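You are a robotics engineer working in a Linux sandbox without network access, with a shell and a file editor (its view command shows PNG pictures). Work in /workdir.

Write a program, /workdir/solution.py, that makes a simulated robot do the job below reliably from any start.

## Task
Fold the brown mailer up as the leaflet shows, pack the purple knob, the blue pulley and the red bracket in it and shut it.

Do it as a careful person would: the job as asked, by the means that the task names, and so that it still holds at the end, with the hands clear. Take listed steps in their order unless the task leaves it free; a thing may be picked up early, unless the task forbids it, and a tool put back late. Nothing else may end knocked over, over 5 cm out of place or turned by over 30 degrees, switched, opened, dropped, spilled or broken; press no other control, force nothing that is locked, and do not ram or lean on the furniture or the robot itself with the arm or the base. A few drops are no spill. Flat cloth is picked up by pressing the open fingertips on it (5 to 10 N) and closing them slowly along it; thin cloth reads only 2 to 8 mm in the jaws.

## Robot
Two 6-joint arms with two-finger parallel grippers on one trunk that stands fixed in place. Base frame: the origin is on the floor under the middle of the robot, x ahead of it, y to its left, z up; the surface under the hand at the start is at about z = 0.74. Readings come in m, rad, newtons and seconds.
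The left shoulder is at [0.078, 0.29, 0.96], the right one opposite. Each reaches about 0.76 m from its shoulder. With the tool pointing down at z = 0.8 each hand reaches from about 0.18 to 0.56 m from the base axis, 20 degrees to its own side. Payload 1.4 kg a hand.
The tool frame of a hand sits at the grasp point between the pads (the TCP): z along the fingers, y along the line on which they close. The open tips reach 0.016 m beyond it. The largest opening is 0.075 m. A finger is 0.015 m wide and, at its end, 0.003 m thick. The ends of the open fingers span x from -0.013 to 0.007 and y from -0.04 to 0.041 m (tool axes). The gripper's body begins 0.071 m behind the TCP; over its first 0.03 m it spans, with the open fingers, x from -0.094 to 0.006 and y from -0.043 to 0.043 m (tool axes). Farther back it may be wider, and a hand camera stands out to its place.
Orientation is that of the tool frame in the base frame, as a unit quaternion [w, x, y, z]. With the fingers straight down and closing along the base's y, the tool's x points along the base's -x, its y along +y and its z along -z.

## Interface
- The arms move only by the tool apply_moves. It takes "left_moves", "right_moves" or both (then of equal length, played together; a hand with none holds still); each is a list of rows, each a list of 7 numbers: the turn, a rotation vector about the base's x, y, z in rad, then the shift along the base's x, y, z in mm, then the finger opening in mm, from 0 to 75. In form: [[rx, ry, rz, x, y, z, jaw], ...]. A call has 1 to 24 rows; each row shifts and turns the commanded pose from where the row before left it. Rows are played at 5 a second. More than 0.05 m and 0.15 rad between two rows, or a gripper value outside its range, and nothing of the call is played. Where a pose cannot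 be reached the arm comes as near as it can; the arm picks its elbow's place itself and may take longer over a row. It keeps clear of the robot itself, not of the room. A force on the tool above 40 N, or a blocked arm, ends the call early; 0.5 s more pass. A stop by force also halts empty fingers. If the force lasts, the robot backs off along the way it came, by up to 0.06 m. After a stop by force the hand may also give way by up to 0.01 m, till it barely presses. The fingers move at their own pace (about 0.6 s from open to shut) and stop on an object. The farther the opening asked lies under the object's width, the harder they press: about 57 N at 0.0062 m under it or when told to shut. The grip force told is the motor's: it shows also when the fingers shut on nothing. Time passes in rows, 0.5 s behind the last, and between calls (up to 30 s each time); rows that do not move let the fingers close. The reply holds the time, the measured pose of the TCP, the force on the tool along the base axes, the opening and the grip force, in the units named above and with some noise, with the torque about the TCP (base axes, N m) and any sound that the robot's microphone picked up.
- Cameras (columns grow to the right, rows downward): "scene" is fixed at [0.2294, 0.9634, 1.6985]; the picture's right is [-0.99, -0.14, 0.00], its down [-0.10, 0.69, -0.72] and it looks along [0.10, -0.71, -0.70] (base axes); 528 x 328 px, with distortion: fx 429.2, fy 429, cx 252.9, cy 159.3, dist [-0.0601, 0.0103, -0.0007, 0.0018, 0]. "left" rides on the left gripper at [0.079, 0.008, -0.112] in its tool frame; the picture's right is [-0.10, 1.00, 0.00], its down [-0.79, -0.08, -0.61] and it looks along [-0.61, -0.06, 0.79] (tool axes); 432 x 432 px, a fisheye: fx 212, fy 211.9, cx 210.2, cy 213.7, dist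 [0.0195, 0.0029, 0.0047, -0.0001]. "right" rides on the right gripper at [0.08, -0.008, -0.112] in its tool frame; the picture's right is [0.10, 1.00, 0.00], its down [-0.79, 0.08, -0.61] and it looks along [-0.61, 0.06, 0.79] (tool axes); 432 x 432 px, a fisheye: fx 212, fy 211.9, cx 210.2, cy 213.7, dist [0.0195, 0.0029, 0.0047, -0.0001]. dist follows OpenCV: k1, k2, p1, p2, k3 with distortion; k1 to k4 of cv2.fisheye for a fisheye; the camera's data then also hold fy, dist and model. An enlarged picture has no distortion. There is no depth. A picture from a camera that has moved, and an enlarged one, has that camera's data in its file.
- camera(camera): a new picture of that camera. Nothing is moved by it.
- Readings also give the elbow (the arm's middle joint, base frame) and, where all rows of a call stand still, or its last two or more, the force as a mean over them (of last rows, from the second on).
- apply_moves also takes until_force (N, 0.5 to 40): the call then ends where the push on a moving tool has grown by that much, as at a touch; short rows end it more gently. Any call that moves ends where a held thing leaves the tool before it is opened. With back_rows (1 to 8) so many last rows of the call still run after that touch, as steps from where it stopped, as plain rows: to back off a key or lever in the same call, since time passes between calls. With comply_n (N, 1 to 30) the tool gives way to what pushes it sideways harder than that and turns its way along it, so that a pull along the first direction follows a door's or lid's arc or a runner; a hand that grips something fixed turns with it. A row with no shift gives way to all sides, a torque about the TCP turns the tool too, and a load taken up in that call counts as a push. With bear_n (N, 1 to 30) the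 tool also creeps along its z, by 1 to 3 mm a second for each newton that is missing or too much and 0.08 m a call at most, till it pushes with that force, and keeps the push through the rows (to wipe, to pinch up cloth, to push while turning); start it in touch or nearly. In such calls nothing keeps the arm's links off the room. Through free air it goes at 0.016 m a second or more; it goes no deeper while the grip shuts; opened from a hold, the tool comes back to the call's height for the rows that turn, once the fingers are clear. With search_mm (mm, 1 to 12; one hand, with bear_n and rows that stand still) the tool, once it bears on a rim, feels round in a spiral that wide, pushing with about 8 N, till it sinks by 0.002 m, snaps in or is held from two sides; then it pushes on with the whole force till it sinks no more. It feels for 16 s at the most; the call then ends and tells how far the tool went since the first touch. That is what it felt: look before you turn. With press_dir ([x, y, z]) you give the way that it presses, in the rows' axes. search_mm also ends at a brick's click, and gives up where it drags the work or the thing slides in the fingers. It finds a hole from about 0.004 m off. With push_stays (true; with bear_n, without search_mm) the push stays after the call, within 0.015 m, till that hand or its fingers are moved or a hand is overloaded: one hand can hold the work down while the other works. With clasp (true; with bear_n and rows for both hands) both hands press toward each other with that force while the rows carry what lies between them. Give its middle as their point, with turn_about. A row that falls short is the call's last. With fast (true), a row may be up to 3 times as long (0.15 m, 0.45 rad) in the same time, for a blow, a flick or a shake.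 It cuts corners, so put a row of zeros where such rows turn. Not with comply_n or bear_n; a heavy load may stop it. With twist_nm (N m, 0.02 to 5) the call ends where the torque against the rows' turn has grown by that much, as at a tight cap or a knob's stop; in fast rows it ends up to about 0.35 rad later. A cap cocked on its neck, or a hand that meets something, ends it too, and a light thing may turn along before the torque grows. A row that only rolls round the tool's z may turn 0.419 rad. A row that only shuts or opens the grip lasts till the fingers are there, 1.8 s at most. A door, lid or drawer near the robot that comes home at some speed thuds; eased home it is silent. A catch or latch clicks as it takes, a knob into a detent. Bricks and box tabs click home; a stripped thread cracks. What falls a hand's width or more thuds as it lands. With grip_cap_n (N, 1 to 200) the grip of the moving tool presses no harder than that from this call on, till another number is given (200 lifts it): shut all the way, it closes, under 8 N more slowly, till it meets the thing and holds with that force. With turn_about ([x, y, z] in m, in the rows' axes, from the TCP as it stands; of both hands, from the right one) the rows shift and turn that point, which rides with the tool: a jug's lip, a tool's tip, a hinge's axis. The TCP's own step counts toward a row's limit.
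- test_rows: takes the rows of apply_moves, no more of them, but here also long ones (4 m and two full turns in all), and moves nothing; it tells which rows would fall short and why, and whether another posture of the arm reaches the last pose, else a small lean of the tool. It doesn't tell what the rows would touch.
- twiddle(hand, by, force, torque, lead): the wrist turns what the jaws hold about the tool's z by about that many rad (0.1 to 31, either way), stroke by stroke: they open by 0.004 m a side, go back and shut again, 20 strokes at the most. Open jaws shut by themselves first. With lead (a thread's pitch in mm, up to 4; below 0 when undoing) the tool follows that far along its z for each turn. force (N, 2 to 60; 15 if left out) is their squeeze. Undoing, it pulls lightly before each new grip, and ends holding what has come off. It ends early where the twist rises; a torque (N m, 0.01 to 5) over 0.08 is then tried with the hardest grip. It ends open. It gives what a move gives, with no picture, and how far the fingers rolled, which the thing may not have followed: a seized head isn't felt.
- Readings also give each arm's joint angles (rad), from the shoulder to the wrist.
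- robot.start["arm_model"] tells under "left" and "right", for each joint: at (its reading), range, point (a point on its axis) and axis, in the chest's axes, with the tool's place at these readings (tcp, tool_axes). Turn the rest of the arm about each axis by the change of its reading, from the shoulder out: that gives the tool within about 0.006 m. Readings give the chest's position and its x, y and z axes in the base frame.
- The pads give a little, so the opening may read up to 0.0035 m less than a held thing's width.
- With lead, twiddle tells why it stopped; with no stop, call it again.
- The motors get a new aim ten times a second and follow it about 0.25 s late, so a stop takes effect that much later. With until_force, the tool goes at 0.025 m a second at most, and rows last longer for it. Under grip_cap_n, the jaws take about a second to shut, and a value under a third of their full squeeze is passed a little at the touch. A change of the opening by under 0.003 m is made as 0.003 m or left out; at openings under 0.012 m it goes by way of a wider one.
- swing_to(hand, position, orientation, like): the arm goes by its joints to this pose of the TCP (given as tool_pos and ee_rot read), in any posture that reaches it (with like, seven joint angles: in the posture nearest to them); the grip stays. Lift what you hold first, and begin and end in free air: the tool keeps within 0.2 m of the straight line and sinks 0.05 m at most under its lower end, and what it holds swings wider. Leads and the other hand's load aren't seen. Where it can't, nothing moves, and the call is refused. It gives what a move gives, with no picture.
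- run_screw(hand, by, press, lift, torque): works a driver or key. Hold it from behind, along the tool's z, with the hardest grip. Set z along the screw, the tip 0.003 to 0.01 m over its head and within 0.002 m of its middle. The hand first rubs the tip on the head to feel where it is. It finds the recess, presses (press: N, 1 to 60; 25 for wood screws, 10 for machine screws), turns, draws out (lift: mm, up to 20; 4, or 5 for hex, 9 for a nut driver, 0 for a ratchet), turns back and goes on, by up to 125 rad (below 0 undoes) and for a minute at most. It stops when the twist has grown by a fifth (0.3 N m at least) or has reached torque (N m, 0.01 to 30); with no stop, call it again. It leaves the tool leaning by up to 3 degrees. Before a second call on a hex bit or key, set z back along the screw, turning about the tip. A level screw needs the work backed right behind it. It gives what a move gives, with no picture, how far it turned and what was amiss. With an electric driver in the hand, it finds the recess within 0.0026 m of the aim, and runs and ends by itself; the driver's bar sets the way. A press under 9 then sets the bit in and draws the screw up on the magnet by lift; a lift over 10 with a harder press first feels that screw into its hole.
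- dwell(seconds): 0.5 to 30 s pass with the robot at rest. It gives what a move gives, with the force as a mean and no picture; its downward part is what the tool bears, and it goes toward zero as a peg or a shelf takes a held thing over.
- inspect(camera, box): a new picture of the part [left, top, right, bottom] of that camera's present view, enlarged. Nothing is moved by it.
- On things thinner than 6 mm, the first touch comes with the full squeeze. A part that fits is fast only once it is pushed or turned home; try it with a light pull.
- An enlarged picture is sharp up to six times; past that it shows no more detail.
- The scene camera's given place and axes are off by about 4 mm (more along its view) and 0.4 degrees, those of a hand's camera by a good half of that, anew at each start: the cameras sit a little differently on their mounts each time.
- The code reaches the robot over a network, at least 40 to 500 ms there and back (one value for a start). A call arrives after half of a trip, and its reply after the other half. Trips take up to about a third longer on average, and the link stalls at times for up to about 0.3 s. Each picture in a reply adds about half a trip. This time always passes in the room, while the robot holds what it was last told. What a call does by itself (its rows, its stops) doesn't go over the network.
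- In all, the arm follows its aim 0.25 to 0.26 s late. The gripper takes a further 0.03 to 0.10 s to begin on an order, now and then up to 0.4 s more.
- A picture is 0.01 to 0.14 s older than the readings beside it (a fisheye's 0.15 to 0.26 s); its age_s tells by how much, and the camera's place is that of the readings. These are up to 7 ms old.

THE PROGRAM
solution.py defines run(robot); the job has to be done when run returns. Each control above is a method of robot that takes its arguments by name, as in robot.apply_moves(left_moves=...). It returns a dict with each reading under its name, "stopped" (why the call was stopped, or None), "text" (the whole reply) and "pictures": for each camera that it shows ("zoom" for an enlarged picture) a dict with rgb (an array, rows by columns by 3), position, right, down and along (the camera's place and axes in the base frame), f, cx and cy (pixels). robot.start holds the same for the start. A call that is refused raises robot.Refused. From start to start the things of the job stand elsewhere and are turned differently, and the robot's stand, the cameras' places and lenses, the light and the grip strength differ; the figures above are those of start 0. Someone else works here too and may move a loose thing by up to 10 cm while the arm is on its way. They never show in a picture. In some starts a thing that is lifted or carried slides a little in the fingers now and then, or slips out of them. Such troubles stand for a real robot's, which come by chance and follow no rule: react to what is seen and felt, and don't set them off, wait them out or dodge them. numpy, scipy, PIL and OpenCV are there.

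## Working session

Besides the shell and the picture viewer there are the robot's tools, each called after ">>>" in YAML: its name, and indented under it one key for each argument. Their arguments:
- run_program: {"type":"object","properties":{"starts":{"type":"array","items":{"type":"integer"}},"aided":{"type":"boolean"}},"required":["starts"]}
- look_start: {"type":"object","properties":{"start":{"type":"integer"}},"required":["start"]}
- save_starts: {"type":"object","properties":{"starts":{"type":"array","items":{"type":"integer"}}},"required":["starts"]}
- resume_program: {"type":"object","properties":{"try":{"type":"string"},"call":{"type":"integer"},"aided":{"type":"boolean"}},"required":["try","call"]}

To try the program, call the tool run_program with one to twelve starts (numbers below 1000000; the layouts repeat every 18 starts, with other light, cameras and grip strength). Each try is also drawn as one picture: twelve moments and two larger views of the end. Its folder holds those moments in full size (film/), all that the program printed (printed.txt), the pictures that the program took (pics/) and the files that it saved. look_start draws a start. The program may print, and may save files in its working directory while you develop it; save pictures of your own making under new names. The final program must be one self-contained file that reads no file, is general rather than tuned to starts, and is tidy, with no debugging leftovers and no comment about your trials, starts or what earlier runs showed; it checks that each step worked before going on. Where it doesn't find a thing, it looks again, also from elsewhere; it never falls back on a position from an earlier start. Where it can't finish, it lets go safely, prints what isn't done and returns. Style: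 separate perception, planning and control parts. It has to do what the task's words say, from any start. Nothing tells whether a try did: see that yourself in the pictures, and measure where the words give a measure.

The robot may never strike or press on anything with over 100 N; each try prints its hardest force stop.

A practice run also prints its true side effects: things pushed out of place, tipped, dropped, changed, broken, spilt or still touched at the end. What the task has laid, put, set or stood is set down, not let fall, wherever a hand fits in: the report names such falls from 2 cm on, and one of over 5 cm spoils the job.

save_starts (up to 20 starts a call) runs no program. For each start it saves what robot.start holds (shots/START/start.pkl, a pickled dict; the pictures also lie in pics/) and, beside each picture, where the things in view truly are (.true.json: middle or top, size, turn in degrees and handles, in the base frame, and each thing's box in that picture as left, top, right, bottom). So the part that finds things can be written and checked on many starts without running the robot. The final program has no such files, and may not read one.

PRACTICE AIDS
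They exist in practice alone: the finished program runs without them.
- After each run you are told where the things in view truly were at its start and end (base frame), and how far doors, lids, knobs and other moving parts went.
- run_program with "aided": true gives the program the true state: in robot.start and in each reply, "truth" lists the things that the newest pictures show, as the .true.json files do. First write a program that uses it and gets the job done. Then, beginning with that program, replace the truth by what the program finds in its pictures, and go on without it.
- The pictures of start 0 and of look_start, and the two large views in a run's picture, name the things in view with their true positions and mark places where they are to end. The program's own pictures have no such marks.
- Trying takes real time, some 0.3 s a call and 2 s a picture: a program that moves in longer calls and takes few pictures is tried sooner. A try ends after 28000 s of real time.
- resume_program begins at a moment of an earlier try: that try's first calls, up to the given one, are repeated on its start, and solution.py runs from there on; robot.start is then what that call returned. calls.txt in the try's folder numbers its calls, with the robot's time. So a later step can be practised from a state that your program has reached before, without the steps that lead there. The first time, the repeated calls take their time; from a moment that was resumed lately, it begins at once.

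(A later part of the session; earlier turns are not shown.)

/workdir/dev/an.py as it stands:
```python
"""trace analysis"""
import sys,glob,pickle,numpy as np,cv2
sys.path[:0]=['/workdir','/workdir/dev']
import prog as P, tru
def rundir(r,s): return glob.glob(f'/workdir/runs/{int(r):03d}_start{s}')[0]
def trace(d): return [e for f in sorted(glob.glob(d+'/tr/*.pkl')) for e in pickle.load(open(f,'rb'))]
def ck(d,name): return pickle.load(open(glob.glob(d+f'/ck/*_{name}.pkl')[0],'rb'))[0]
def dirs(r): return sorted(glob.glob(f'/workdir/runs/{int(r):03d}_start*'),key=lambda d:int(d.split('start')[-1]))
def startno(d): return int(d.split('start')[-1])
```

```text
truly, parts that move: brown mailer left outer wall turns from 90 (shut) to 0 (open) degrees: 0 at the start, 0 to 90.4 on the way, 89.6 at the end; brown mailer right back ear turns from 90 (shut) to 0 (open) degrees: 0 at the start, -36.8 to 164.2 on the way, 89.6 at the end; brown mailer left wall top turns from 90 (shut) to 0 (open) degrees: 0 at the start, 0 to 98.5 on the way, 81.7 at the end; brown mailer left back ear turns from 90 (shut) to 0 (open) degrees: 0 at the start, -36.8 to 151.4 on the way, 89.6 at the end; brown mailer right inner wall turns from 90 (shut) to 0 (open) degrees: 0 at the start, 0 to 110.8 on the way, 98.6 at the end; brown mailer right wall top turns from 90 (shut) to 0 (open) degrees: 0 at the start, 0 to 98.3 on the way, 80.6 at the end; brown mailer right outer wall turns from 90 (shut) to 0 (open) degrees: 0 at the start, 0 to 90.6 on the way, 89.6 at the end; brown mailer left front ear turns from 90 (shut) to 0 (open) degrees: -0 at the start, -0 to 167.1 on the way, 89.5 at the end
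t 898.8 calls 497 cpu 28

start 533036: the program ran to its end; ended at 839 s after 496 calls; force stops 0; side effects: none; picture: runs/081_start533036/film.png
truly, at the start (base frame, m): brown mailer middle [0.334, -0.041, 0.741], turned -107.0 degrees; purple knob middle [0.512, 0.137, 0.75], turned -25.0 degrees; brown mailer inside top [0.337, -0.042, 0.743], turned -107.0 degrees; blue pulley middle [0.494, -0.355, 0.75], turned 173.0 degrees; red bracket middle [0.346, -0.38, 0.75], turned 149.0 degrees; brown mailer front wall middle [0.248, -0.014, 0.741], turned to 0.0 degrees (shut 90.0, open 0.0); brown mailer left front ear middle [0.285, 0.103, 0.741], turned to -0.0 degrees (shut 90.0, open 0.0); brown mailer left outer wall middle [0.372, 0.081, 0.741], turned to 0.0 degrees (shut 90.0, open 0.0); brown mailer right inner wall middle [0.276, -0.224, 0.741], turned to 0.0 degrees (shut 90.0, open 0.0); brown mailer right wall top middle [0.286, -0.193, 0.741], turned to 0.0 degrees (shut 90.0, open 0.0); brown mailer left wall top middle [0.381, 0.112, 0.741], turned to 0.0 degrees (shut 90.0, open 0.0); brown mailer right outer wall middle [0.296, -0.162, 0.741], turned to 0.0 degrees (shut 90.0, open 0.0); brown mailer left inner wall middle [0.391, 0.142, 0.741], turned to 0.0 degrees (shut 90.0, open 0.0); brown mailer right front ear middle [0.212, -0.131, 0.741], turned to -0.0 degrees (shut 90.0, open 0.0); brown mailer right back ear middle [0.382, -0.184, 0.741], turned to 0.0 degrees (shut 90.0, open 0.0); brown mailer back wall middle [0.42, -0.068, 0.741], turned to -0.0 degrees (shut 90.0, open 0.0)
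truly, at the end (base frame, m): brown mailer right wall top middle [0.388, -0.154, 0.8], turned to 80.5 degrees (shut 90.0, open 0.0); brown mailer left wall top middle [0.375, 0.036, 0.8], turned to 80.4 degrees (shut 90.0, open 0.0); brown mailer right lid wing middle [0.387, -0.144, 0.776], turned to 93.1 degrees (shut 90.0, open 0.0); brown mailer left lid wing middle [0.376, 0.027, 0.776], turned to 91.9 degrees (shut 90.0, open 0.0); brown mailer right inner wall middle [0.388, -0.15, 0.772], turned to 98.7 degrees (shut 90.0, open 0.0); brown mailer right outer wall middle [0.388, -0.157, 0.771], turned to 89.6 degrees (shut 90.0, open 0.0); brown mailer left inner wall middle [0.375, 0.032, 0.772], turned to 98.8 degrees (shut 90.0, open 0.0); brown mailer left outer wall middle [0.375, 0.039, 0.771], turned to 89.6 degrees (shut 90.0, open 0.0); brown mailer lid middle [0.382, -0.059, 0.797], turned to 91.3 degrees (shut 90.0, open 0.0); brown mailer front wall middle [0.32, -0.063, 0.77], turned to 89.4 degrees (shut 90.0, open 0.0); brown mailer tuck flap middle [0.323, -0.063, 0.769], turned to 88.2 degrees (shut 90.0, open 0.0); brown mailer back wall middle [0.442, -0.055, 0.771], turned to 90.9 degrees (shut 90.0, open 0.0); red hex driver middle [0.535, 0.284, 0.818], turned -90.0 degrees; crank middle [0.406, -0.46, 0.766], turned 90.0 degrees; spool pinion middle [0.476, -0.446, 0.774], turned -90.0 degrees; tool stand middle [0.503, 0.33, 0.763], turned -90.0 degrees
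truly, parts that move: brown mailer front wall turns from 90 (shut) to 0 (open) degrees: 0 at the start, 0 to 89.7 on the way, 89.4 at the end; brown mailer left front ear turns from 90 (shut) to 0 (open) degrees: -0 at the start, -0.7 to 160.8 on the way, 89.5 at the end; brown mailer left outer wall turns from 90 (shut) to 0 (open) degrees: 0 at the start, 0 to 90.4 on the way, 89.6 at the end; brown mailer right inner wall turns from 90 (shut) to 0 (open) degrees: 0 at the start, 0 to 113.7 on the way, 98.7 at the end; brown mailer right wall top turns from 90 (shut) to 0 (open) degrees: 0 at the start, -0.1 to 99.1 on the way, 80.5 at the end; brown mailer left wall top turns from 90 (shut) to 0 (open) degrees: 0 at the start, 0 to 98.2 on the way, 80.4 at the end; brown mailer right outer wall turns from 90 (shut) to 0 (open) degrees: 0 at the start, 0 to 90.5 on the way, 89.6 at the end; brown mailer left inner wall turns from 90 (shut) to 0 (open) degrees: 0 at the start, 0 to 109.4 on the way, 98.8 at the end
t 837.2 calls 496 cpu 26
```

```bash
cd /workdir; cat dev/pt.py; python3 dev/pt.py 81 536523 478 612 lid,tuck,front,back 2>&1 | cut -c1-170 | tail -70
```

```text
"""print a trace: pt.py RUN START [from_call] [to_call] [creases,comma]"""
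import sys,numpy as np
sys.path.insert(0,'/workdir/dev')
import an,tru; P=an.P
SHORT={'front':'F','back':'B','lid':'L','tuck':'T','wing':'w','wing_r':'wR','outer':'o','outer_r':'oR','top':'t','top_r':'tR','inner':'i','inner_r':'iR','front_ear':'fe','front_ear_r':'feR','back_ear':'be','back_ear_r':'beR'}
def truths(d,tr=None):
    """yield (entry, merged truth, true box)"""
    merged={}
    for e in (tr or an.trace(d)):
        tb=None
        if e.get('truth'):
            fresh={t['name']:t for t in e['truth']}; merged={**merged,**fresh}
            if e['kind']!='raw' and 'brown mailer' in merged:
                try: tb=tru.true_box(P,merged,fresh)
                except Exception as x: tb=None
        yield e,merged,tb
def show(d,a=0,b=9999,only=None):
    last={}
    for e,m,tb in truths(d):
        if not a<=e['call']<=b: continue
        if e['kind']=='note': print('   #',e['call'],e['text'][:230]); continue
        if e['kind']=='raw': continue
        bel=P.Box(*e['box']); s=f"{e['call']} {e['t']:.0f}s {'LOOK ' if e['kind']=='look' else ''}{e['tag']}"
        if tb is not None:
            s+=f" T({tb.pose[0,3]:.0f},{tb.pose[1,3]:.0f},{P.heading(tb.pose):.0f}) d[{tru.fmt(tru.diff(P,tb,bel))}]"
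            for k in SHORT:
                v=tb[k]
                if (only and SHORT[k] in only) or abs(v-last.get(k,0))>2.5 or (e['kind']=='look' and abs(v-bel[k])>5):
                    s+=f" {SHORT[k]}{v:.0f}"+(f"/{bel[k]:.0f}" if abs(v-bel[k])>3 else ''); last[k]=v
        if e['kind']=='look' and e['fit']: s+=f" fit {e['fit'][0]} {e['fit'][1]:.2f}"
        if e['kind']=='move':
            for n,h in e['hands'].items():
                if n in e['moved'] or h['hold']:
                    er=P.transform(h['tool'],[0,0,16])-P.transform(h['aim'],[0,0,16]); rot=np.degrees(np.linalg.norm(P.turn_between(h['tool'],h['aim'])))
                    s+=f" |{n[0].upper()} e{tru.fmt(bel.pose[:3,:3].T@er)} r{rot:.0f} w{h['width']:.1f}"
        print(s)
if __name__=='__main__':
    A=sys.argv; show(an.rundir(A[1],A[2]),int(A[3]) if len(A)>3 else 0,int(A[4]) if len(A)>4 else 9999,A[5].split(',') if len(A)>5 else None)
478 733s bend_wing:2226 |L e-9,4,-5 r2 w2.2 |R e10,-6,2 r2 w17.6
481 742s bend_wing:2230 |L e-11,5,-5 r2 w2.2 |R e0,1,-2 r1 w59.8
485 749s bend_in:2237 |L e-11,5,-5 r3 w2.2 |R e1,0,-1 r0 w59.8
486 749s LOOK bend_in:2237 fit 130 0.94
488 754s bend_in:2240 |L e-11,4,-5 r3 w2.2 |R e-1,0,-1 r0 w59.8
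489 754s LOOK bend_in:2240 fit 72 0.91
491 758s bend_in:2241 |L e-11,4,-5 r3 w2.2 |R e-1,0,-2 r0 w59.8
495 765s bend_wing:2225 |L e-11,4,-5 r3 w2.2 |R e0,-1,-3 r0 w59.8
497 769s bend_wing:2226 |L e-10,4,-5 r2 w2.2 |R e5,-5,0 r1 w17.9
500 778s bend_wing:2230 |L e-10,4,-5 r2 w2.2 |R e0,1,-2 r0 w59.8
504 785s bend_in:2237 |L e-10,4,-5 r2 w2.2 |R e0,0,-1 r0 w59.8
505 785s LOOK bend_in:2237 fit 128 0.98
507 789s bend_in:2240 |L e-10,5,-5 r2 w2.2 |R e-1,0,-2 r0 w59.8
508 789s LOOK bend_in:2240 fit 71 0.95
510 794s bend_in:2241 |L e-10,5,-5 r2 w2.2 |R e-3,-2,-2 r0 w59.8
512 796s bend_flaps:2261 |L e-3,-1,1 r0 w50.2
514 799s bend_flaps:2262 |L e-3,-1,0 r0 w50.2 |R e0,0,-3 r0 w59.8
516 799s LOOK bend_flaps:2262 fit 354 0.85
518 803s lower:2283 |L e-2,0,0 r0 w32.3 |R e-1,-1,-4 r1 w0.0
520 810s lower:2286 |L e-10,4,-8 r2 w38.4
522 812s lower:2291 |L e0,5,-6 r1 w62.4
524 814s press_home:2296 |L e-1,5,0 r2 w62.4
527 832s press_home:2298 |L e1,0,0 r1 w62.4
529 834s press_home:2299 |L e-5,1,0 r0 w62.4 |R e0,-1,-2 r0 w0.0
531 834s LOOK press_home:2299 fit 267 0.90
   # 531 SETBACK Setback('the lid does not stay shut')
533 838s withdraw:1469 |L e-3,1,2 r1 w74.9 |R e0,0,0 r0 w30.1
535 840s take_stock:1486 |L e-2,1,-1 r0 w74.9 |R e0,-1,-4 r1 w30.1
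537 840s LOOK take_stock:1486 fit 292 0.93
539 844s bend_flaps:2250 |L e-4,1,-2 r1 w74.9 |R e-1,-1,-5 r1 w30.1
541 844s LOOK bend_flaps:2250 fit 284 0.91
543 849s lower:2283 |L e-3,1,0 r0 w32.3 |R e0,-1,-4 r1 w0.0
545 852s lower:2286 |L e-6,2,-4 r1 w40.3
547 854s lower:2291 |L e-3,6,-7 r1 w61.8
549 856s press_home:2296 |L e-3,7,0 r1 w61.4
552 875s press_home:2298 |L e1,0,1 r1 w61.4
554 877s press_home:2299 |L e-4,2,-1 r0 w61.4 |R e1,1,-2 r0 w0.0
556 877s LOOK press_home:2299 fit 258 0.90
   # 556 SETBACK Setback('the lid does not stay shut')
558 881s withdraw:1469 |L e-3,1,2 r1 w73.9 |R e-1,1,1 r1 w30.1
560 882s take_stock:1486 |L e-5,0,-2 r1 w73.9 |R e-1,1,-3 r1 w30.1
562 882s LOOK take_stock:1486 fit 280 0.93
564 887s bend_flaps:2250 |L e-5,0,-2 r0 w73.9 |R e-2,0,-5 r1 w30.1
566 887s LOOK bend_flaps:2250 fit 253 0.92
568 891s lower:2283 |L e-3,2,0 r0 w31.7 |R e0,0,-3 r1 w0.0
570 895s lower:2286 |L e-8,3,-5 r2 w40.0
572 897s lower:2291 |L e-2,5,-8 r1 w62.1
574 899s press_home:2296 |L e-3,5,0 r1 w61.8
577 918s press_home:2298 |L e1,1,1 r1 w62.1
579 920s press_home:2299 |L e-3,0,-2 r0 w62.1 |R e1,0,-2 r0 w0.0
581 920s LOOK press_home:2299 fit 273 0.87
   # 581 SETBACK Setback('the lid does not stay shut')
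583 924s withdraw:1469 |L e-2,0,2 r1 w73.9 |R e-1,0,0 r0 w30.1
585 925s take_stock:1486 |L e-3,0,-2 r0 w73.9 |R e-2,0,-7 r1 w30.1
587 925s LOOK take_stock:1486 fit 258 0.91
589 930s bend_flaps:2250 |L e-3,-1,-3 r1 w73.9 |R e-2,-1,-5 r1 w30.1
591 930s LOOK bend_flaps:2250 fit 275 0.91
593 934s lower:2283 |L e-3,1,0 r0 w32.0 |R e-2,0,-3 r1 w0.0
595 938s lower:2286 |L e-13,5,-9 r3 w40.3
597 940s lower:2291 |L e-2,5,-7 r1 w62.4
599 942s press_home:2296 |L e-4,5,0 r1 w62.1
602 961s press_home:2298 |L e0,1,0 r1 w62.4
604 963s press_home:2299 |L e-2,1,-2 r0 w62.4 |R e0,0,-1 r0 w0.0
606 963s LOOK press_home:2299 fit 273 0.91
   # 606 SETBACK Setback('the lid does not stay shut')
608 967s withdraw:1469 |L e-4,-1,1 r0 w74.2 |R e0,1,1 r1 w30.4
610 968s take_stock:1486 |L e-3,0,-3 r1 w74.2 |R e0,-1,-2 r0 w30.4
612 968s LOOK take_stock:1486 fit 267 0.91
   # 612 STEP shutting the lid False
612 968s shutting the lid
```

View /workdir/runs/081_start536523/film.png

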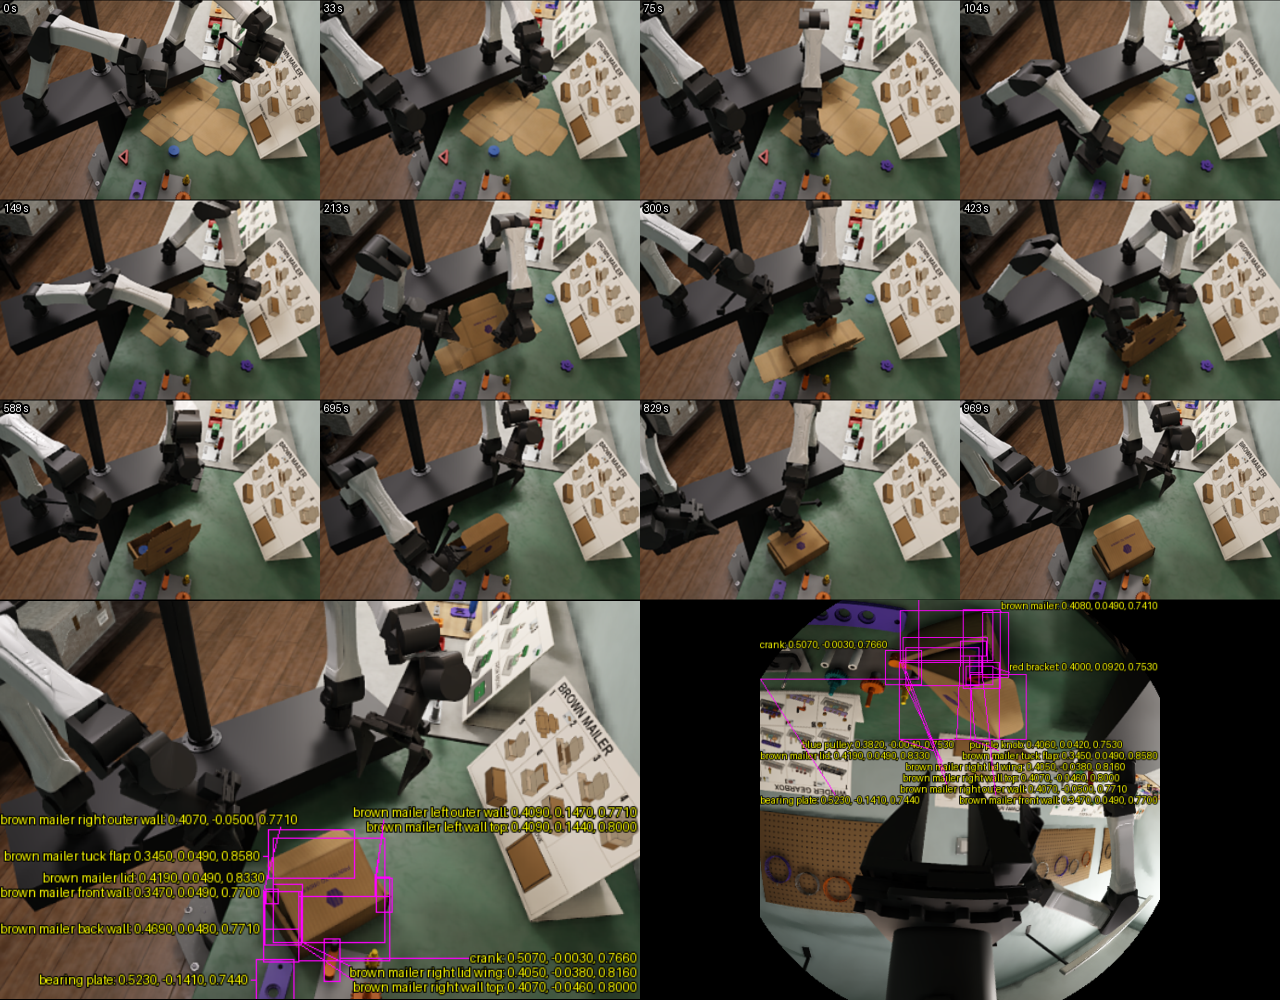

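```bash
cd /workdir && ls && wc -l src/* && python3 dev/pt.py 81 400620 | tail -90
```

```text
__pycache__
dev
pics
prog.py
runs
shots
solution.py
src
start0
view
   132 src/1_geometry.py
   269 src/2_models.py
   357 src/3_perception.py
   249 src/4_control.py
   391 src/5_planning.py
   197 src/6_bench.py
   715 src/7_steps.py
   106 src/9_job.py
  2416 total
4 3s calibrate:1531 |L e5,-1,-2 r0 w74.9 |R e-2,0,0 r0 w74.9
6 6s calibrate:1534 |L e1,1,-1 r0 w74.9 |R e-3,0,-1 r0 w74.9
10 12s calibrate:1534 |L e-1,1,-2 r0 w74.9 |R e-1,0,-2 r0 w74.9
14 16s calibrate:1534 |L e0,1,-1 r0 w74.9 |R e-2,1,-2 r1 w74.9
18 21s calibrate:1534 |L e1,-1,2 r0 w74.9 |R e0,1,1 r0 w74.9
22 26s calibrate:1534 |L e-1,1,-2 r1 w74.9 |R e-1,0,-2 r0 w74.9
26 32s calibrate:1534 |L e-1,1,-3 r0 w74.9 |R e-1,1,-4 r1 w74.9
   # 28 STEP finding the mailer and the parts True
28 32s finding the mailer and the parts
30 38s make_room:2351 |L e0,1,-1 r0 w0.0 |R e-1,1,-1 r0 w0.0
33 44s pick:2078 |R e-2,2,-3 r1 w63.6
36 47s grip:2096 |R e-3,2,-1 r0 w63.6
38 50s grip:2097 |R e-3,2,-2 r0 w40.8
40 52s grip:2101 |R e-3,1,-1 r0 w40.3
45 62s put_aside:2138 |R e0,0,0 r1 w40.3
47 64s set_down:2110 |R e-3,3,-1 r1 w40.3
49 68s set_down:2114 |R e0,1,2 r0 w49.2
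53 75s pick:2078 |R e-1,1,1 r0 w64.3
56 78s grip:2096 |R e-4,2,-1 r1 w64.3
58 82s grip:2097 |R e-3,2,-1 r0 w43.9
60 83s grip:2101 |R e-3,2,-1 r0 w43.4
63 86s put_aside:2138 |R e-3,1,0 r1 w43.4
65 89s set_down:2110 |R e-6,3,-2 r1 w43.4
67 93s set_down:2114 |R e-1,1,-1 r0 w52.3
   # 68 STEP making room True
68 93s making room
70 96s pry_wing:1625 |L e1,0,1 r0 w0.0 |R e1,3,3 r6 w46.3
72 96s LOOK pry_wing:1627 fit 244 0.97
74 101s pry_wing:1636 |L e-5,6,-6 r2 w0.0 |R e-3,0,-1 r10 w46.3
76 106s pry_wing:1641 |L e-3,8,-6 r2 w0.0 |R e2,-1,2 r12 w46.3
80 114s pry_wing:1644 |R e-1,2,-1 r1 w2.2
84 122s bring_to_place:1659 |L e-2,8,-3 r1 w0.0 |R e0,1,1 r1 w2.2
86 127s bring_to_place:1664 |R e5,-1,-3 r3 w2.2
89 140s bring_to_place:1666 |R e2,-1,-6 r7 w2.2
91 142s bring_to_place:1667 |L e1,0,1 r0 w0.0 |R e2,0,-5 r6 w1.9
   # 92 test_rows stop None heard None right hand would fall short: row 2, 3 (row 2: the arm can't take that pose from this posture; short by 0.008 m and 0.087 rad; another posture of the arm reaches the last pose)
   # 93 test_rows stop None heard None right hand would fall short: row 2, 3 (row 2: the arm can't take that pose from this posture; short by 0.008 m and 0.087 rad; another posture of the arm reaches the last pose)
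   # 94 test_rows stop None heard None right hand would fall short: row 2, 3 (row 2: the arm can't take that pose from this posture; short by 0.008 m and 0.087 rad; another posture of the arm reaches the last pose)
   # 95 test_rows stop None heard None right hand would fall short: row 2, 3 (row 2: the arm can't take that pose from this posture; short by 0.008 m and 0.087 rad; another posture of the arm reaches the last pose)
   # 96 test_rows stop None heard None right hand would fall short: row 2, 3 (row 2: the arm can't take that pose from this posture; short by 0.008 m and 0.087 rad; another posture of the arm reaches the last pose)
96 142s bring_to_place:1671 |L e1,0,1 r0 w0.0 |R e2,0,-5 r6 w1.9
   # 96 SETBACK Setback('an arm would meet the robot or the other arm')
98 147s withdraw:1469 |L e-1,-1,2 r0 w29.8
100 150s withdraw:1469 |R e-3,-1,-3 r10 w30.0
102 155s come_forward:1477 |R e-1,2,0 r0 w30.0
104 158s take_stock:1486 |L e0,2,1 r0 w29.8 |R e0,0,-1 r0 w30.0
106 158s LOOK take_stock:1486 fit 276 0.95
   # 107 test_rows stop None heard None right hand would fall short: row 10 (row 10: the arm can't take that pose from this posture; short by 0.02 m and 0.122 rad; another posture of the arm reaches the last pose)
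109 165s pinch_raised_wing:1652 |R e-69,-62,54 r6 w44.2
   # 109 SETBACK Setback('the right hand missed the wing: it closed to 44.2 mm')
   # 110 test_rows stop None heard None right hand would fall short: row 7 (row 7: joint 5 at its end (1 is at the shoulder); short by 0.008 m and 0.0 rad; another posture of the arm reaches the last pose)
   # 111 test_rows stop None heard None right hand would fall short: row 7 (row 7: joint 5 at its end (1 is at the shoulder); short by 0.018 m and 0.017 rad; another posture of the arm reaches the last pose)
   # 112 test_rows stop None heard None right hand would fall short: row 7 (row 7: joint 5 at its end (1 is at the shoulder); short by 0.008 m and 0.0 rad; another posture of the arm reaches the last pose)
   # 113 test_rows stop None heard None right hand would fall short: row 7 (row 7: joint 5 at its end (1 is at the shoulder); short by 0.008 m and 0.017 rad; another posture of the arm reaches the last pose)
   # 114 test_rows stop None heard None right hand would fall short: row 7 (row 7: joint 5 at its end (1 is at the shoulder); short by 0.008 m and 0.017 rad; another posture of the arm reaches the last pose)
114 165s withdraw:1469 |L e0,2,0 r0 w29.8 |R e-69,-62,54 r6 w44.2
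   # 115 test_rows stop None heard None right hand would fall short: row 9 (row 9: joint 5 at its end (1 is at the shoulder); short by 0.017 m and 0.017 rad; another posture of the arm reaches the last pose)
   # 116 test_rows stop None heard None right hand would fall short: row 9 (row 9: joint 5 at its end (1 is at the shoulder); short by 0.015 m and 0.017 rad; another posture of the arm reaches the last pose)
   # 117 test_rows stop None heard None right hand would fall short: row 9 (row 9: joint 5 at its end (1 is at the shoulder); short by 0.014 m and 0.017 rad; another posture of the arm reaches the last pose)
   # 118 test_rows stop None heard None right hand would fall short: row 9 (row 9: joint 5 at its end (1 is at the shoulder); short by 0.013 m and 0.017 rad; another posture of the arm reaches the last pose)
   # 119 test_rows stop None heard None right hand would fall short: row 9 (row 9: joint 5 at its end (1 is at the shoulder); short by 0.012 m and 0.017 rad; another posture of the arm reaches the last pose)
119 165s pinch_raised_wing:1652 |R e-69,-62,54 r6 w44.2
   # 119 SETBACK Setback('an arm would meet the robot or the other arm')
   # 120 test_rows stop None heard None right hand would fall short: row 7 (row 7: joint 5 at its end (1 is at the shoulder); short by 0.008 m and 0.0 rad; another posture of the arm reaches the last pose)
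   # 121 test_rows stop None heard None right hand would fall short: row 7 (row 7: joint 5 at its end (1 is at the shoulder); short by 0.018 m and 0.017 rad; another posture of the arm reaches the last pose)
   # 122 test_rows stop None heard None right hand would fall short: row 7 (row 7: joint 5 at its end (1 is at the shoulder); short by 0.008 m and 0.0 rad; another posture of the arm reaches the last pose)
   # 123 test_rows stop None heard None right hand would fall short: row 7 (row 7: joint 5 at its end (1 is at the shoulder); short by 0.008 m and 0.017 rad; another posture of the arm reaches the last pose)
   # 124 test_rows stop None heard None right hand would fall short: row 7 (row 7: joint 5 at its end (1 is at the shoulder); short by 0.008 m and 0.017 rad; another posture of the arm reaches the last pose)
124 165s withdraw:1469 |L e0,2,0 r0 w29.8 |R e-69,-62,54 r6 w44.2
   # 125 test_rows stop None heard None right hand would fall short: row 9 (row 9: joint 5 at its end (1 is at the shoulder); short by 0.017 m and 0.017 rad; another posture of the arm reaches the last pose)
   # 126 test_rows stop None heard None right hand would fall short: row 9 (row 9: joint 5 at its end (1 is at the shoulder); short by 0.015 m and 0.017 rad; another posture of the arm reaches the last pose)
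   # 127 test_rows stop None heard None right hand would fall short: row 9 (row 9: joint 5 at its end (1 is at the shoulder); short by 0.014 m and 0.017 rad; another posture of the arm reaches the last pose)
   # 128 test_rows stop None heard None right hand would fall short: row 9 (row 9: joint 5 at its end (1 is at the shoulder); short by 0.013 m and 0.017 rad; another posture of the arm reaches the last pose)
   # 129 test_rows stop None heard None right hand would fall short: row 9 (row 9: joint 5 at its end (1 is at the shoulder); short by 0.012 m and 0.017 rad; another posture of the arm reaches the last pose)
129 165s pinch_raised_wing:1652 |R e-69,-62,54 r6 w44.2
   # 129 SETBACK Setback('an arm would meet the robot or the other arm')
   # 130 test_rows stop None heard None right hand would fall short: row 7 (row 7: joint 5 at its end (1 is at the shoulder); short by 0.008 m and 0.0 rad; another posture of the arm reaches the last pose)
   # 131 test_rows stop None heard None right hand would fall short: row 7 (row 7: joint 5 at its end (1 is at the shoulder); short by 0.018 m and 0.017 rad; another posture of the arm reaches the last pose)
   # 132 test_rows stop None heard None right hand would fall short: row 7 (row 7: joint 5 at its end (1 is at the shoulder); short by 0.008 m and 0.0 rad; another posture of the arm reaches the last pose)
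   # 133 test_rows stop None heard None right hand would fall short: row 7 (row 7: joint 5 at its end (1 is at the shoulder); short by 0.008 m and 0.017 rad; another posture of the arm reaches the last pose)
   # 134 test_rows stop None heard None right hand would fall short: row 7 (row 7: joint 5 at its end (1 is at the shoulder); short by 0.008 m and 0.017 rad; another posture of the arm reaches the last pose)
134 165s withdraw:1469 |L e0,2,0 r0 w29.8 |R e-69,-62,54 r6 w44.2
   # 134 STEP folding the back wall False
134 165s folding the back wall
```

```bash
cd /workdir && cat src/4_control.py
```

```text
# ======================================================================================
# Control
# ======================================================================================

NO_PUSH = (0.0, 0.0, 0.0)
ROWS_PER_CALL = 24
FULL_GRIP = 200

# What a hand grips, the opening that it read and, for a part, the tool's height while it stands on the table.
Hold = namedtuple("Hold", "thing width height")
# The joints at an aim, the way in which they last turned and how far beyond them they are sent.
Order = namedtuple("Order", "joints travel lead jaw")


def down(force):
    return np.array([0.0, 0.0, -force])


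@dataclass(frozen=True)
class Aim:
    """A true pose of the tool, its opening, the force that its tip exerts and the mm per row on the way there."""
    pose: np.ndarray
    jaw: float = 0.0
    push: np.ndarray = field(default_factory=lambda: np.zeros(3))
    step: float = 30.0

    def but(self, **changes):
        return replace(self, **changes)

    def eased(self):
        return replace(self, push=np.zeros(3))

    def backed_off(self, distance, step=25):
        return Aim(self.pose @ shift(z=-distance), self.jaw, step=step)

    def rows_to(self, goal):
        needs = (np.linalg.norm(goal.pose[:3, 3] - self.pose[:3, 3]) / goal.step,
                 np.linalg.norm(turn_between(self.pose, goal.pose)) / 0.11,
                 np.linalg.norm(goal.push - self.push) / 6, abs(goal.jaw - self.jaw) / 25)
        return max(1, int(np.ceil(max(needs))))

    def towards(self, goal, share):
        return Aim(blend(self.pose, goal.pose, share), self.jaw + share * (goal.jaw - self.jaw),
                   self.push + share * (goal.push - self.push), goal.step)


def read_pose(reply, name):
    w, *axis = reply[name + "_ee_rot"]
    turn = unit(axis) * 2 * np.arctan2(np.linalg.norm(axis), w)
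    return make_pose(rotation(turn), 1000 * np.array(reply[name + "_tool_pos"]))


class Hand:
    """One arm's readings and aims. Its joints are springs with friction, so the order lies beyond the aim."""

    STIFFNESS = np.array([80, 80, 80, 10, 10, 10.0])
    FRICTION_LAG = np.radians([0.35, 0.8, 0.8, 0.6, 0.45, 0.45])
    LONGEST_LEAD = 115.0  # beyond this the robot takes the arm to be blocked

    def __init__(self, name, start):
        self.name = name
        self.side = 1 if name == "left" else -1
        self.kinematics = Kinematics(start["arm_model"][name], 1000 * np.array(start["chest position"]))
        self.arm = Arm(self.kinematics, inverse(read_pose(start, name)) @ given_pose(start["pictures"][name]))
        self.gains = grey_gains(start["pictures"][name])
        self.hold = None
        self.astray = False
        self.read(start)
        self.rest_here(self.width)

    def own(self, panel):
        """The name of this hand's panel of a pair."""
        return panel if self.side > 0 else panel + "_r"

    def own_folds(self, **angles):
        return {self.own(crease): angle for crease, angle in angles.items()}

    def read(self, reply):
        self.read_pose = read_pose(reply, self.name)
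        self.joints = self.kinematics.solve(self.read_pose, np.array(reply[self.name + "_joint angles"])[Kinematics.JOINTS])[0]
        self.width = 1000 * reply[self.name + "_grip_width"]

    def rest_here(self, jaw):
        self.commanded = self.read_pose
        self.aim = Aim(self.tool(), min(jaw, 75.0))
        self.order = Order(self.joints, np.zeros(6), np.zeros(6), self.aim.jaw)

    def tool(self):
        return self.arm.tool(self.joints)

    def tip_error(self):
        return transform(self.tool(), [0, 0, TIP]) - transform(self.aim.pose, [0, 0, TIP])

    def is_caught(self):
        """Whether something keeps the fingertips well away from their aim."""
        return np.linalg.norm(self.tip_error()) > 16

    def learn(self, camera_pose):
        misses = self.arm.learn(self.joints, camera_pose)
        self.aim = self.aim.but(pose=self.arm.tool(self.order.joints))
        return misses

    def orders(self, path):
        joints = settled = self.order.joints
        travel, orders = self.order.travel, []
        for aim in path:
            joints, miss, _ = self.arm.solve(aim.pose, joints)
            if miss > (3 if aim.step < 30 else 30):
                raise Setback(f"the {self.name} arm cannot reach its aim")
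            turning = np.abs(joints - settled) > np.radians(0.12)
            travel = np.where(turning, np.sign(joints - settled), 0.8 * travel)
            settled = np.where(turning, joints, settled)
            jacobian = self.kinematics.tip_jacobian(joints)
            spring = aim.push @ jacobian / 1000 / self.STIFFNESS
            spring *= min(1, self.LONGEST_LEAD / max(np.linalg.norm(jacobian @ spring), 1))
            orders.append(Order(joints, travel, self.FRICTION_LAG * travel + spring, aim.jaw))
        return orders

    def command(self, order):
        return self.kinematics.forward(np.clip(order.joints + order.lead, *self.kinematics.limits.T))

    def rows(self, orders, clipped=True):
        """The rows that give these orders, and the commanded pose at which they end."""
        rows, now = [], self.commanded
        for order in orders:
            pose = self.command(order)
            turn, step = turn_between(now, pose), pose[:3, 3] - now[:3, 3]
            share = 1 / max(1, np.linalg.norm(turn) / 0.148, np.linalg.norm(step) / 49.5) if clipped else 1
            now = make_pose(rotation(share * turn) @ now[:3, :3], now[:3, 3] + share * step)
            rows.append([float(number) for number in (*(share * turn), *(share * step), np.clip(order.jaw, 0, 75))])
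        return rows, now


class Driver:
    """Plays aims on the robot and takes its pictures."""

    def __init__(self, robot):
        self.robot = robot
        self.hands = (Hand("left", robot.start), Hand("right", robot.start))
        self.grip = FULL_GRIP
        self.clicks = 0

    def move(self, aims, wait=0, grip=FULL_GRIP):
        """Leads each hand through its list of aims; lists of equal length keep in step. Then waits some rows.

        A lighter grip holds only for the hands that have aims.
        """
        paths = self._paths(aims, wait)
        length, done, restarts = len(next(iter(paths.values()))), 0, 0
        orders = {hand: hand.orders(paths[hand]) if hand in paths else [hand.order] * length
                  for hand in (self.hands if grip == FULL_GRIP else paths)}
        while done < length:
            end = min(done + ROWS_PER_CALL, length)
            stop = self._play(orders, done, end, grip)["stopped"]
            row = re.search(r"row (\d+)", stop or "")
            reached = done + int(row.group(1)) if row else end
            for hand, sequence in orders.items():
                hand.order = sequence[reached - 1]
            for hand, path in paths.items():
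                hand.aim = path[reached - 1]
            if stop:
                self._after_stop(stop, restarts)
                restarts += 1
            done = reached - 1 if stop else end
            self._check_holds()

    def is_clear(self, hand, aims):
        """Whether the robot finds this way within its reach and clear of its own body."""
        try:
            orders = hand.orders(self._paths({hand: aims}, 0)[hand])
        except Setback:
            return False
        stride = -(-len(orders) // ROWS_PER_CALL)
        rows = hand.rows(orders[::-stride][::-1], clipped=False)[0]
        return "fall short" not in self.robot.test_rows(**{hand.name + "_moves": rows})["text"]

    def dwell(self, seconds):
        self._read(self.robot.dwell(seconds=seconds))
        self._check_holds()

    def restate(self, hand):
        """After a stop the robot's command is known only roughly; a swing to it, in free air, sets it exactly."""
        turn = rotation_vector(hand.commanded)
        angle = np.linalg.norm(turn)
        self._read(self.robot.swing_to(hand=hand.name, position=(hand.commanded[:3, 3] / 1000).tolist(),
                                       orientation=np.r_[np.cos(angle / 2), np.sin(angle / 2) * unit(turn)].tolist(),
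                                       like=np.insert(hand.joints, 2, 0).tolist()))
        hand.astray = False

    def picture(self, hand):
        """A picture from a hand's camera, at the camera's true pose."""
        return Picture(self.robot.camera(camera=hand.name)["pictures"][hand.name], hand.arm.camera(hand.joints), hand.gains)

    def scene_picture(self):
        return Picture(self.robot.camera(camera="scene")["pictures"]["scene"])

    @staticmethod
    def _paths(aims, wait):
        counts = {hand: [start.rows_to(goal) for start, goal in zip([hand.aim] + goals, goals)]
                  for hand, goals in aims.items()}
        if len({len(goals) for goals in aims.values()}) == 1:
            counts = dict.fromkeys(aims, np.max(list(counts.values()), 0))
        paths = {hand: [start.towards(goal, (row + 1) / count)
                        for start, goal, count in zip([hand.aim] + goals, goals, counts[hand]) for row in range(count)]
                 for hand, goals in aims.items()}
        length = max(map(len, paths.values())) + wait
        return {hand: path + path[-1:] * (length - len(path)) for hand, path in paths.items()}

    def _play(self, orders, start, end, grip):
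        """Plays some of the orders. Where their leads would seem to meet the robot, the pushes are eased."""
        for _ in range(5):
            plans = {hand: hand.rows(sequence[start:end]) for hand, sequence in orders.items()}
            moves = {hand.name + "_moves": rows for hand, (rows, _) in plans.items()}
            shortfall = re.search(r"fall short: rows? (\d+)", self.robot.test_rows(**moves)["text"])
            if not shortfall:
                break
            first = start + max(int(shortfall.group(1)) - 2, 0)
            for sequence in orders.values():
                sequence[first:] = [order._replace(lead=0.75 * order.lead) for order in sequence[first:]]
        else:
            raise Setback("an arm would meet the robot or the other arm")
        reply = self.robot.apply_moves(**moves, **({} if grip == self.grip else {"grip_cap_n": grip}))
        self.grip = grip
        for hand, (_, pose) in plans.items():
            hand.commanded = pose
        self._read(reply)
        return reply

    def _read(self, reply):
        for hand in self.hands:
            hand.read(reply)
        self.clicks += str(reply.get("heard", "")).count("click")

    def _after_stop(self, stop, restarts):
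        """Card that springs away from closing jaws stops a call too; only then does the move go on."""
        for hand in self.hands:
            hand.commanded, hand.astray = hand.read_pose, True
        if "left the tool" not in stop or restarts >= 4:
            for hand in self.hands:
                hand.rest_here(hand.aim.jaw)
            raise Setback(stop)

    def _check_holds(self):
        for hand in self.hands:
            if hand.hold and hand.width < hand.hold.width / 2:
                hand.hold = None
                raise Setback(f"the {hand.name} hand lost its hold")
```

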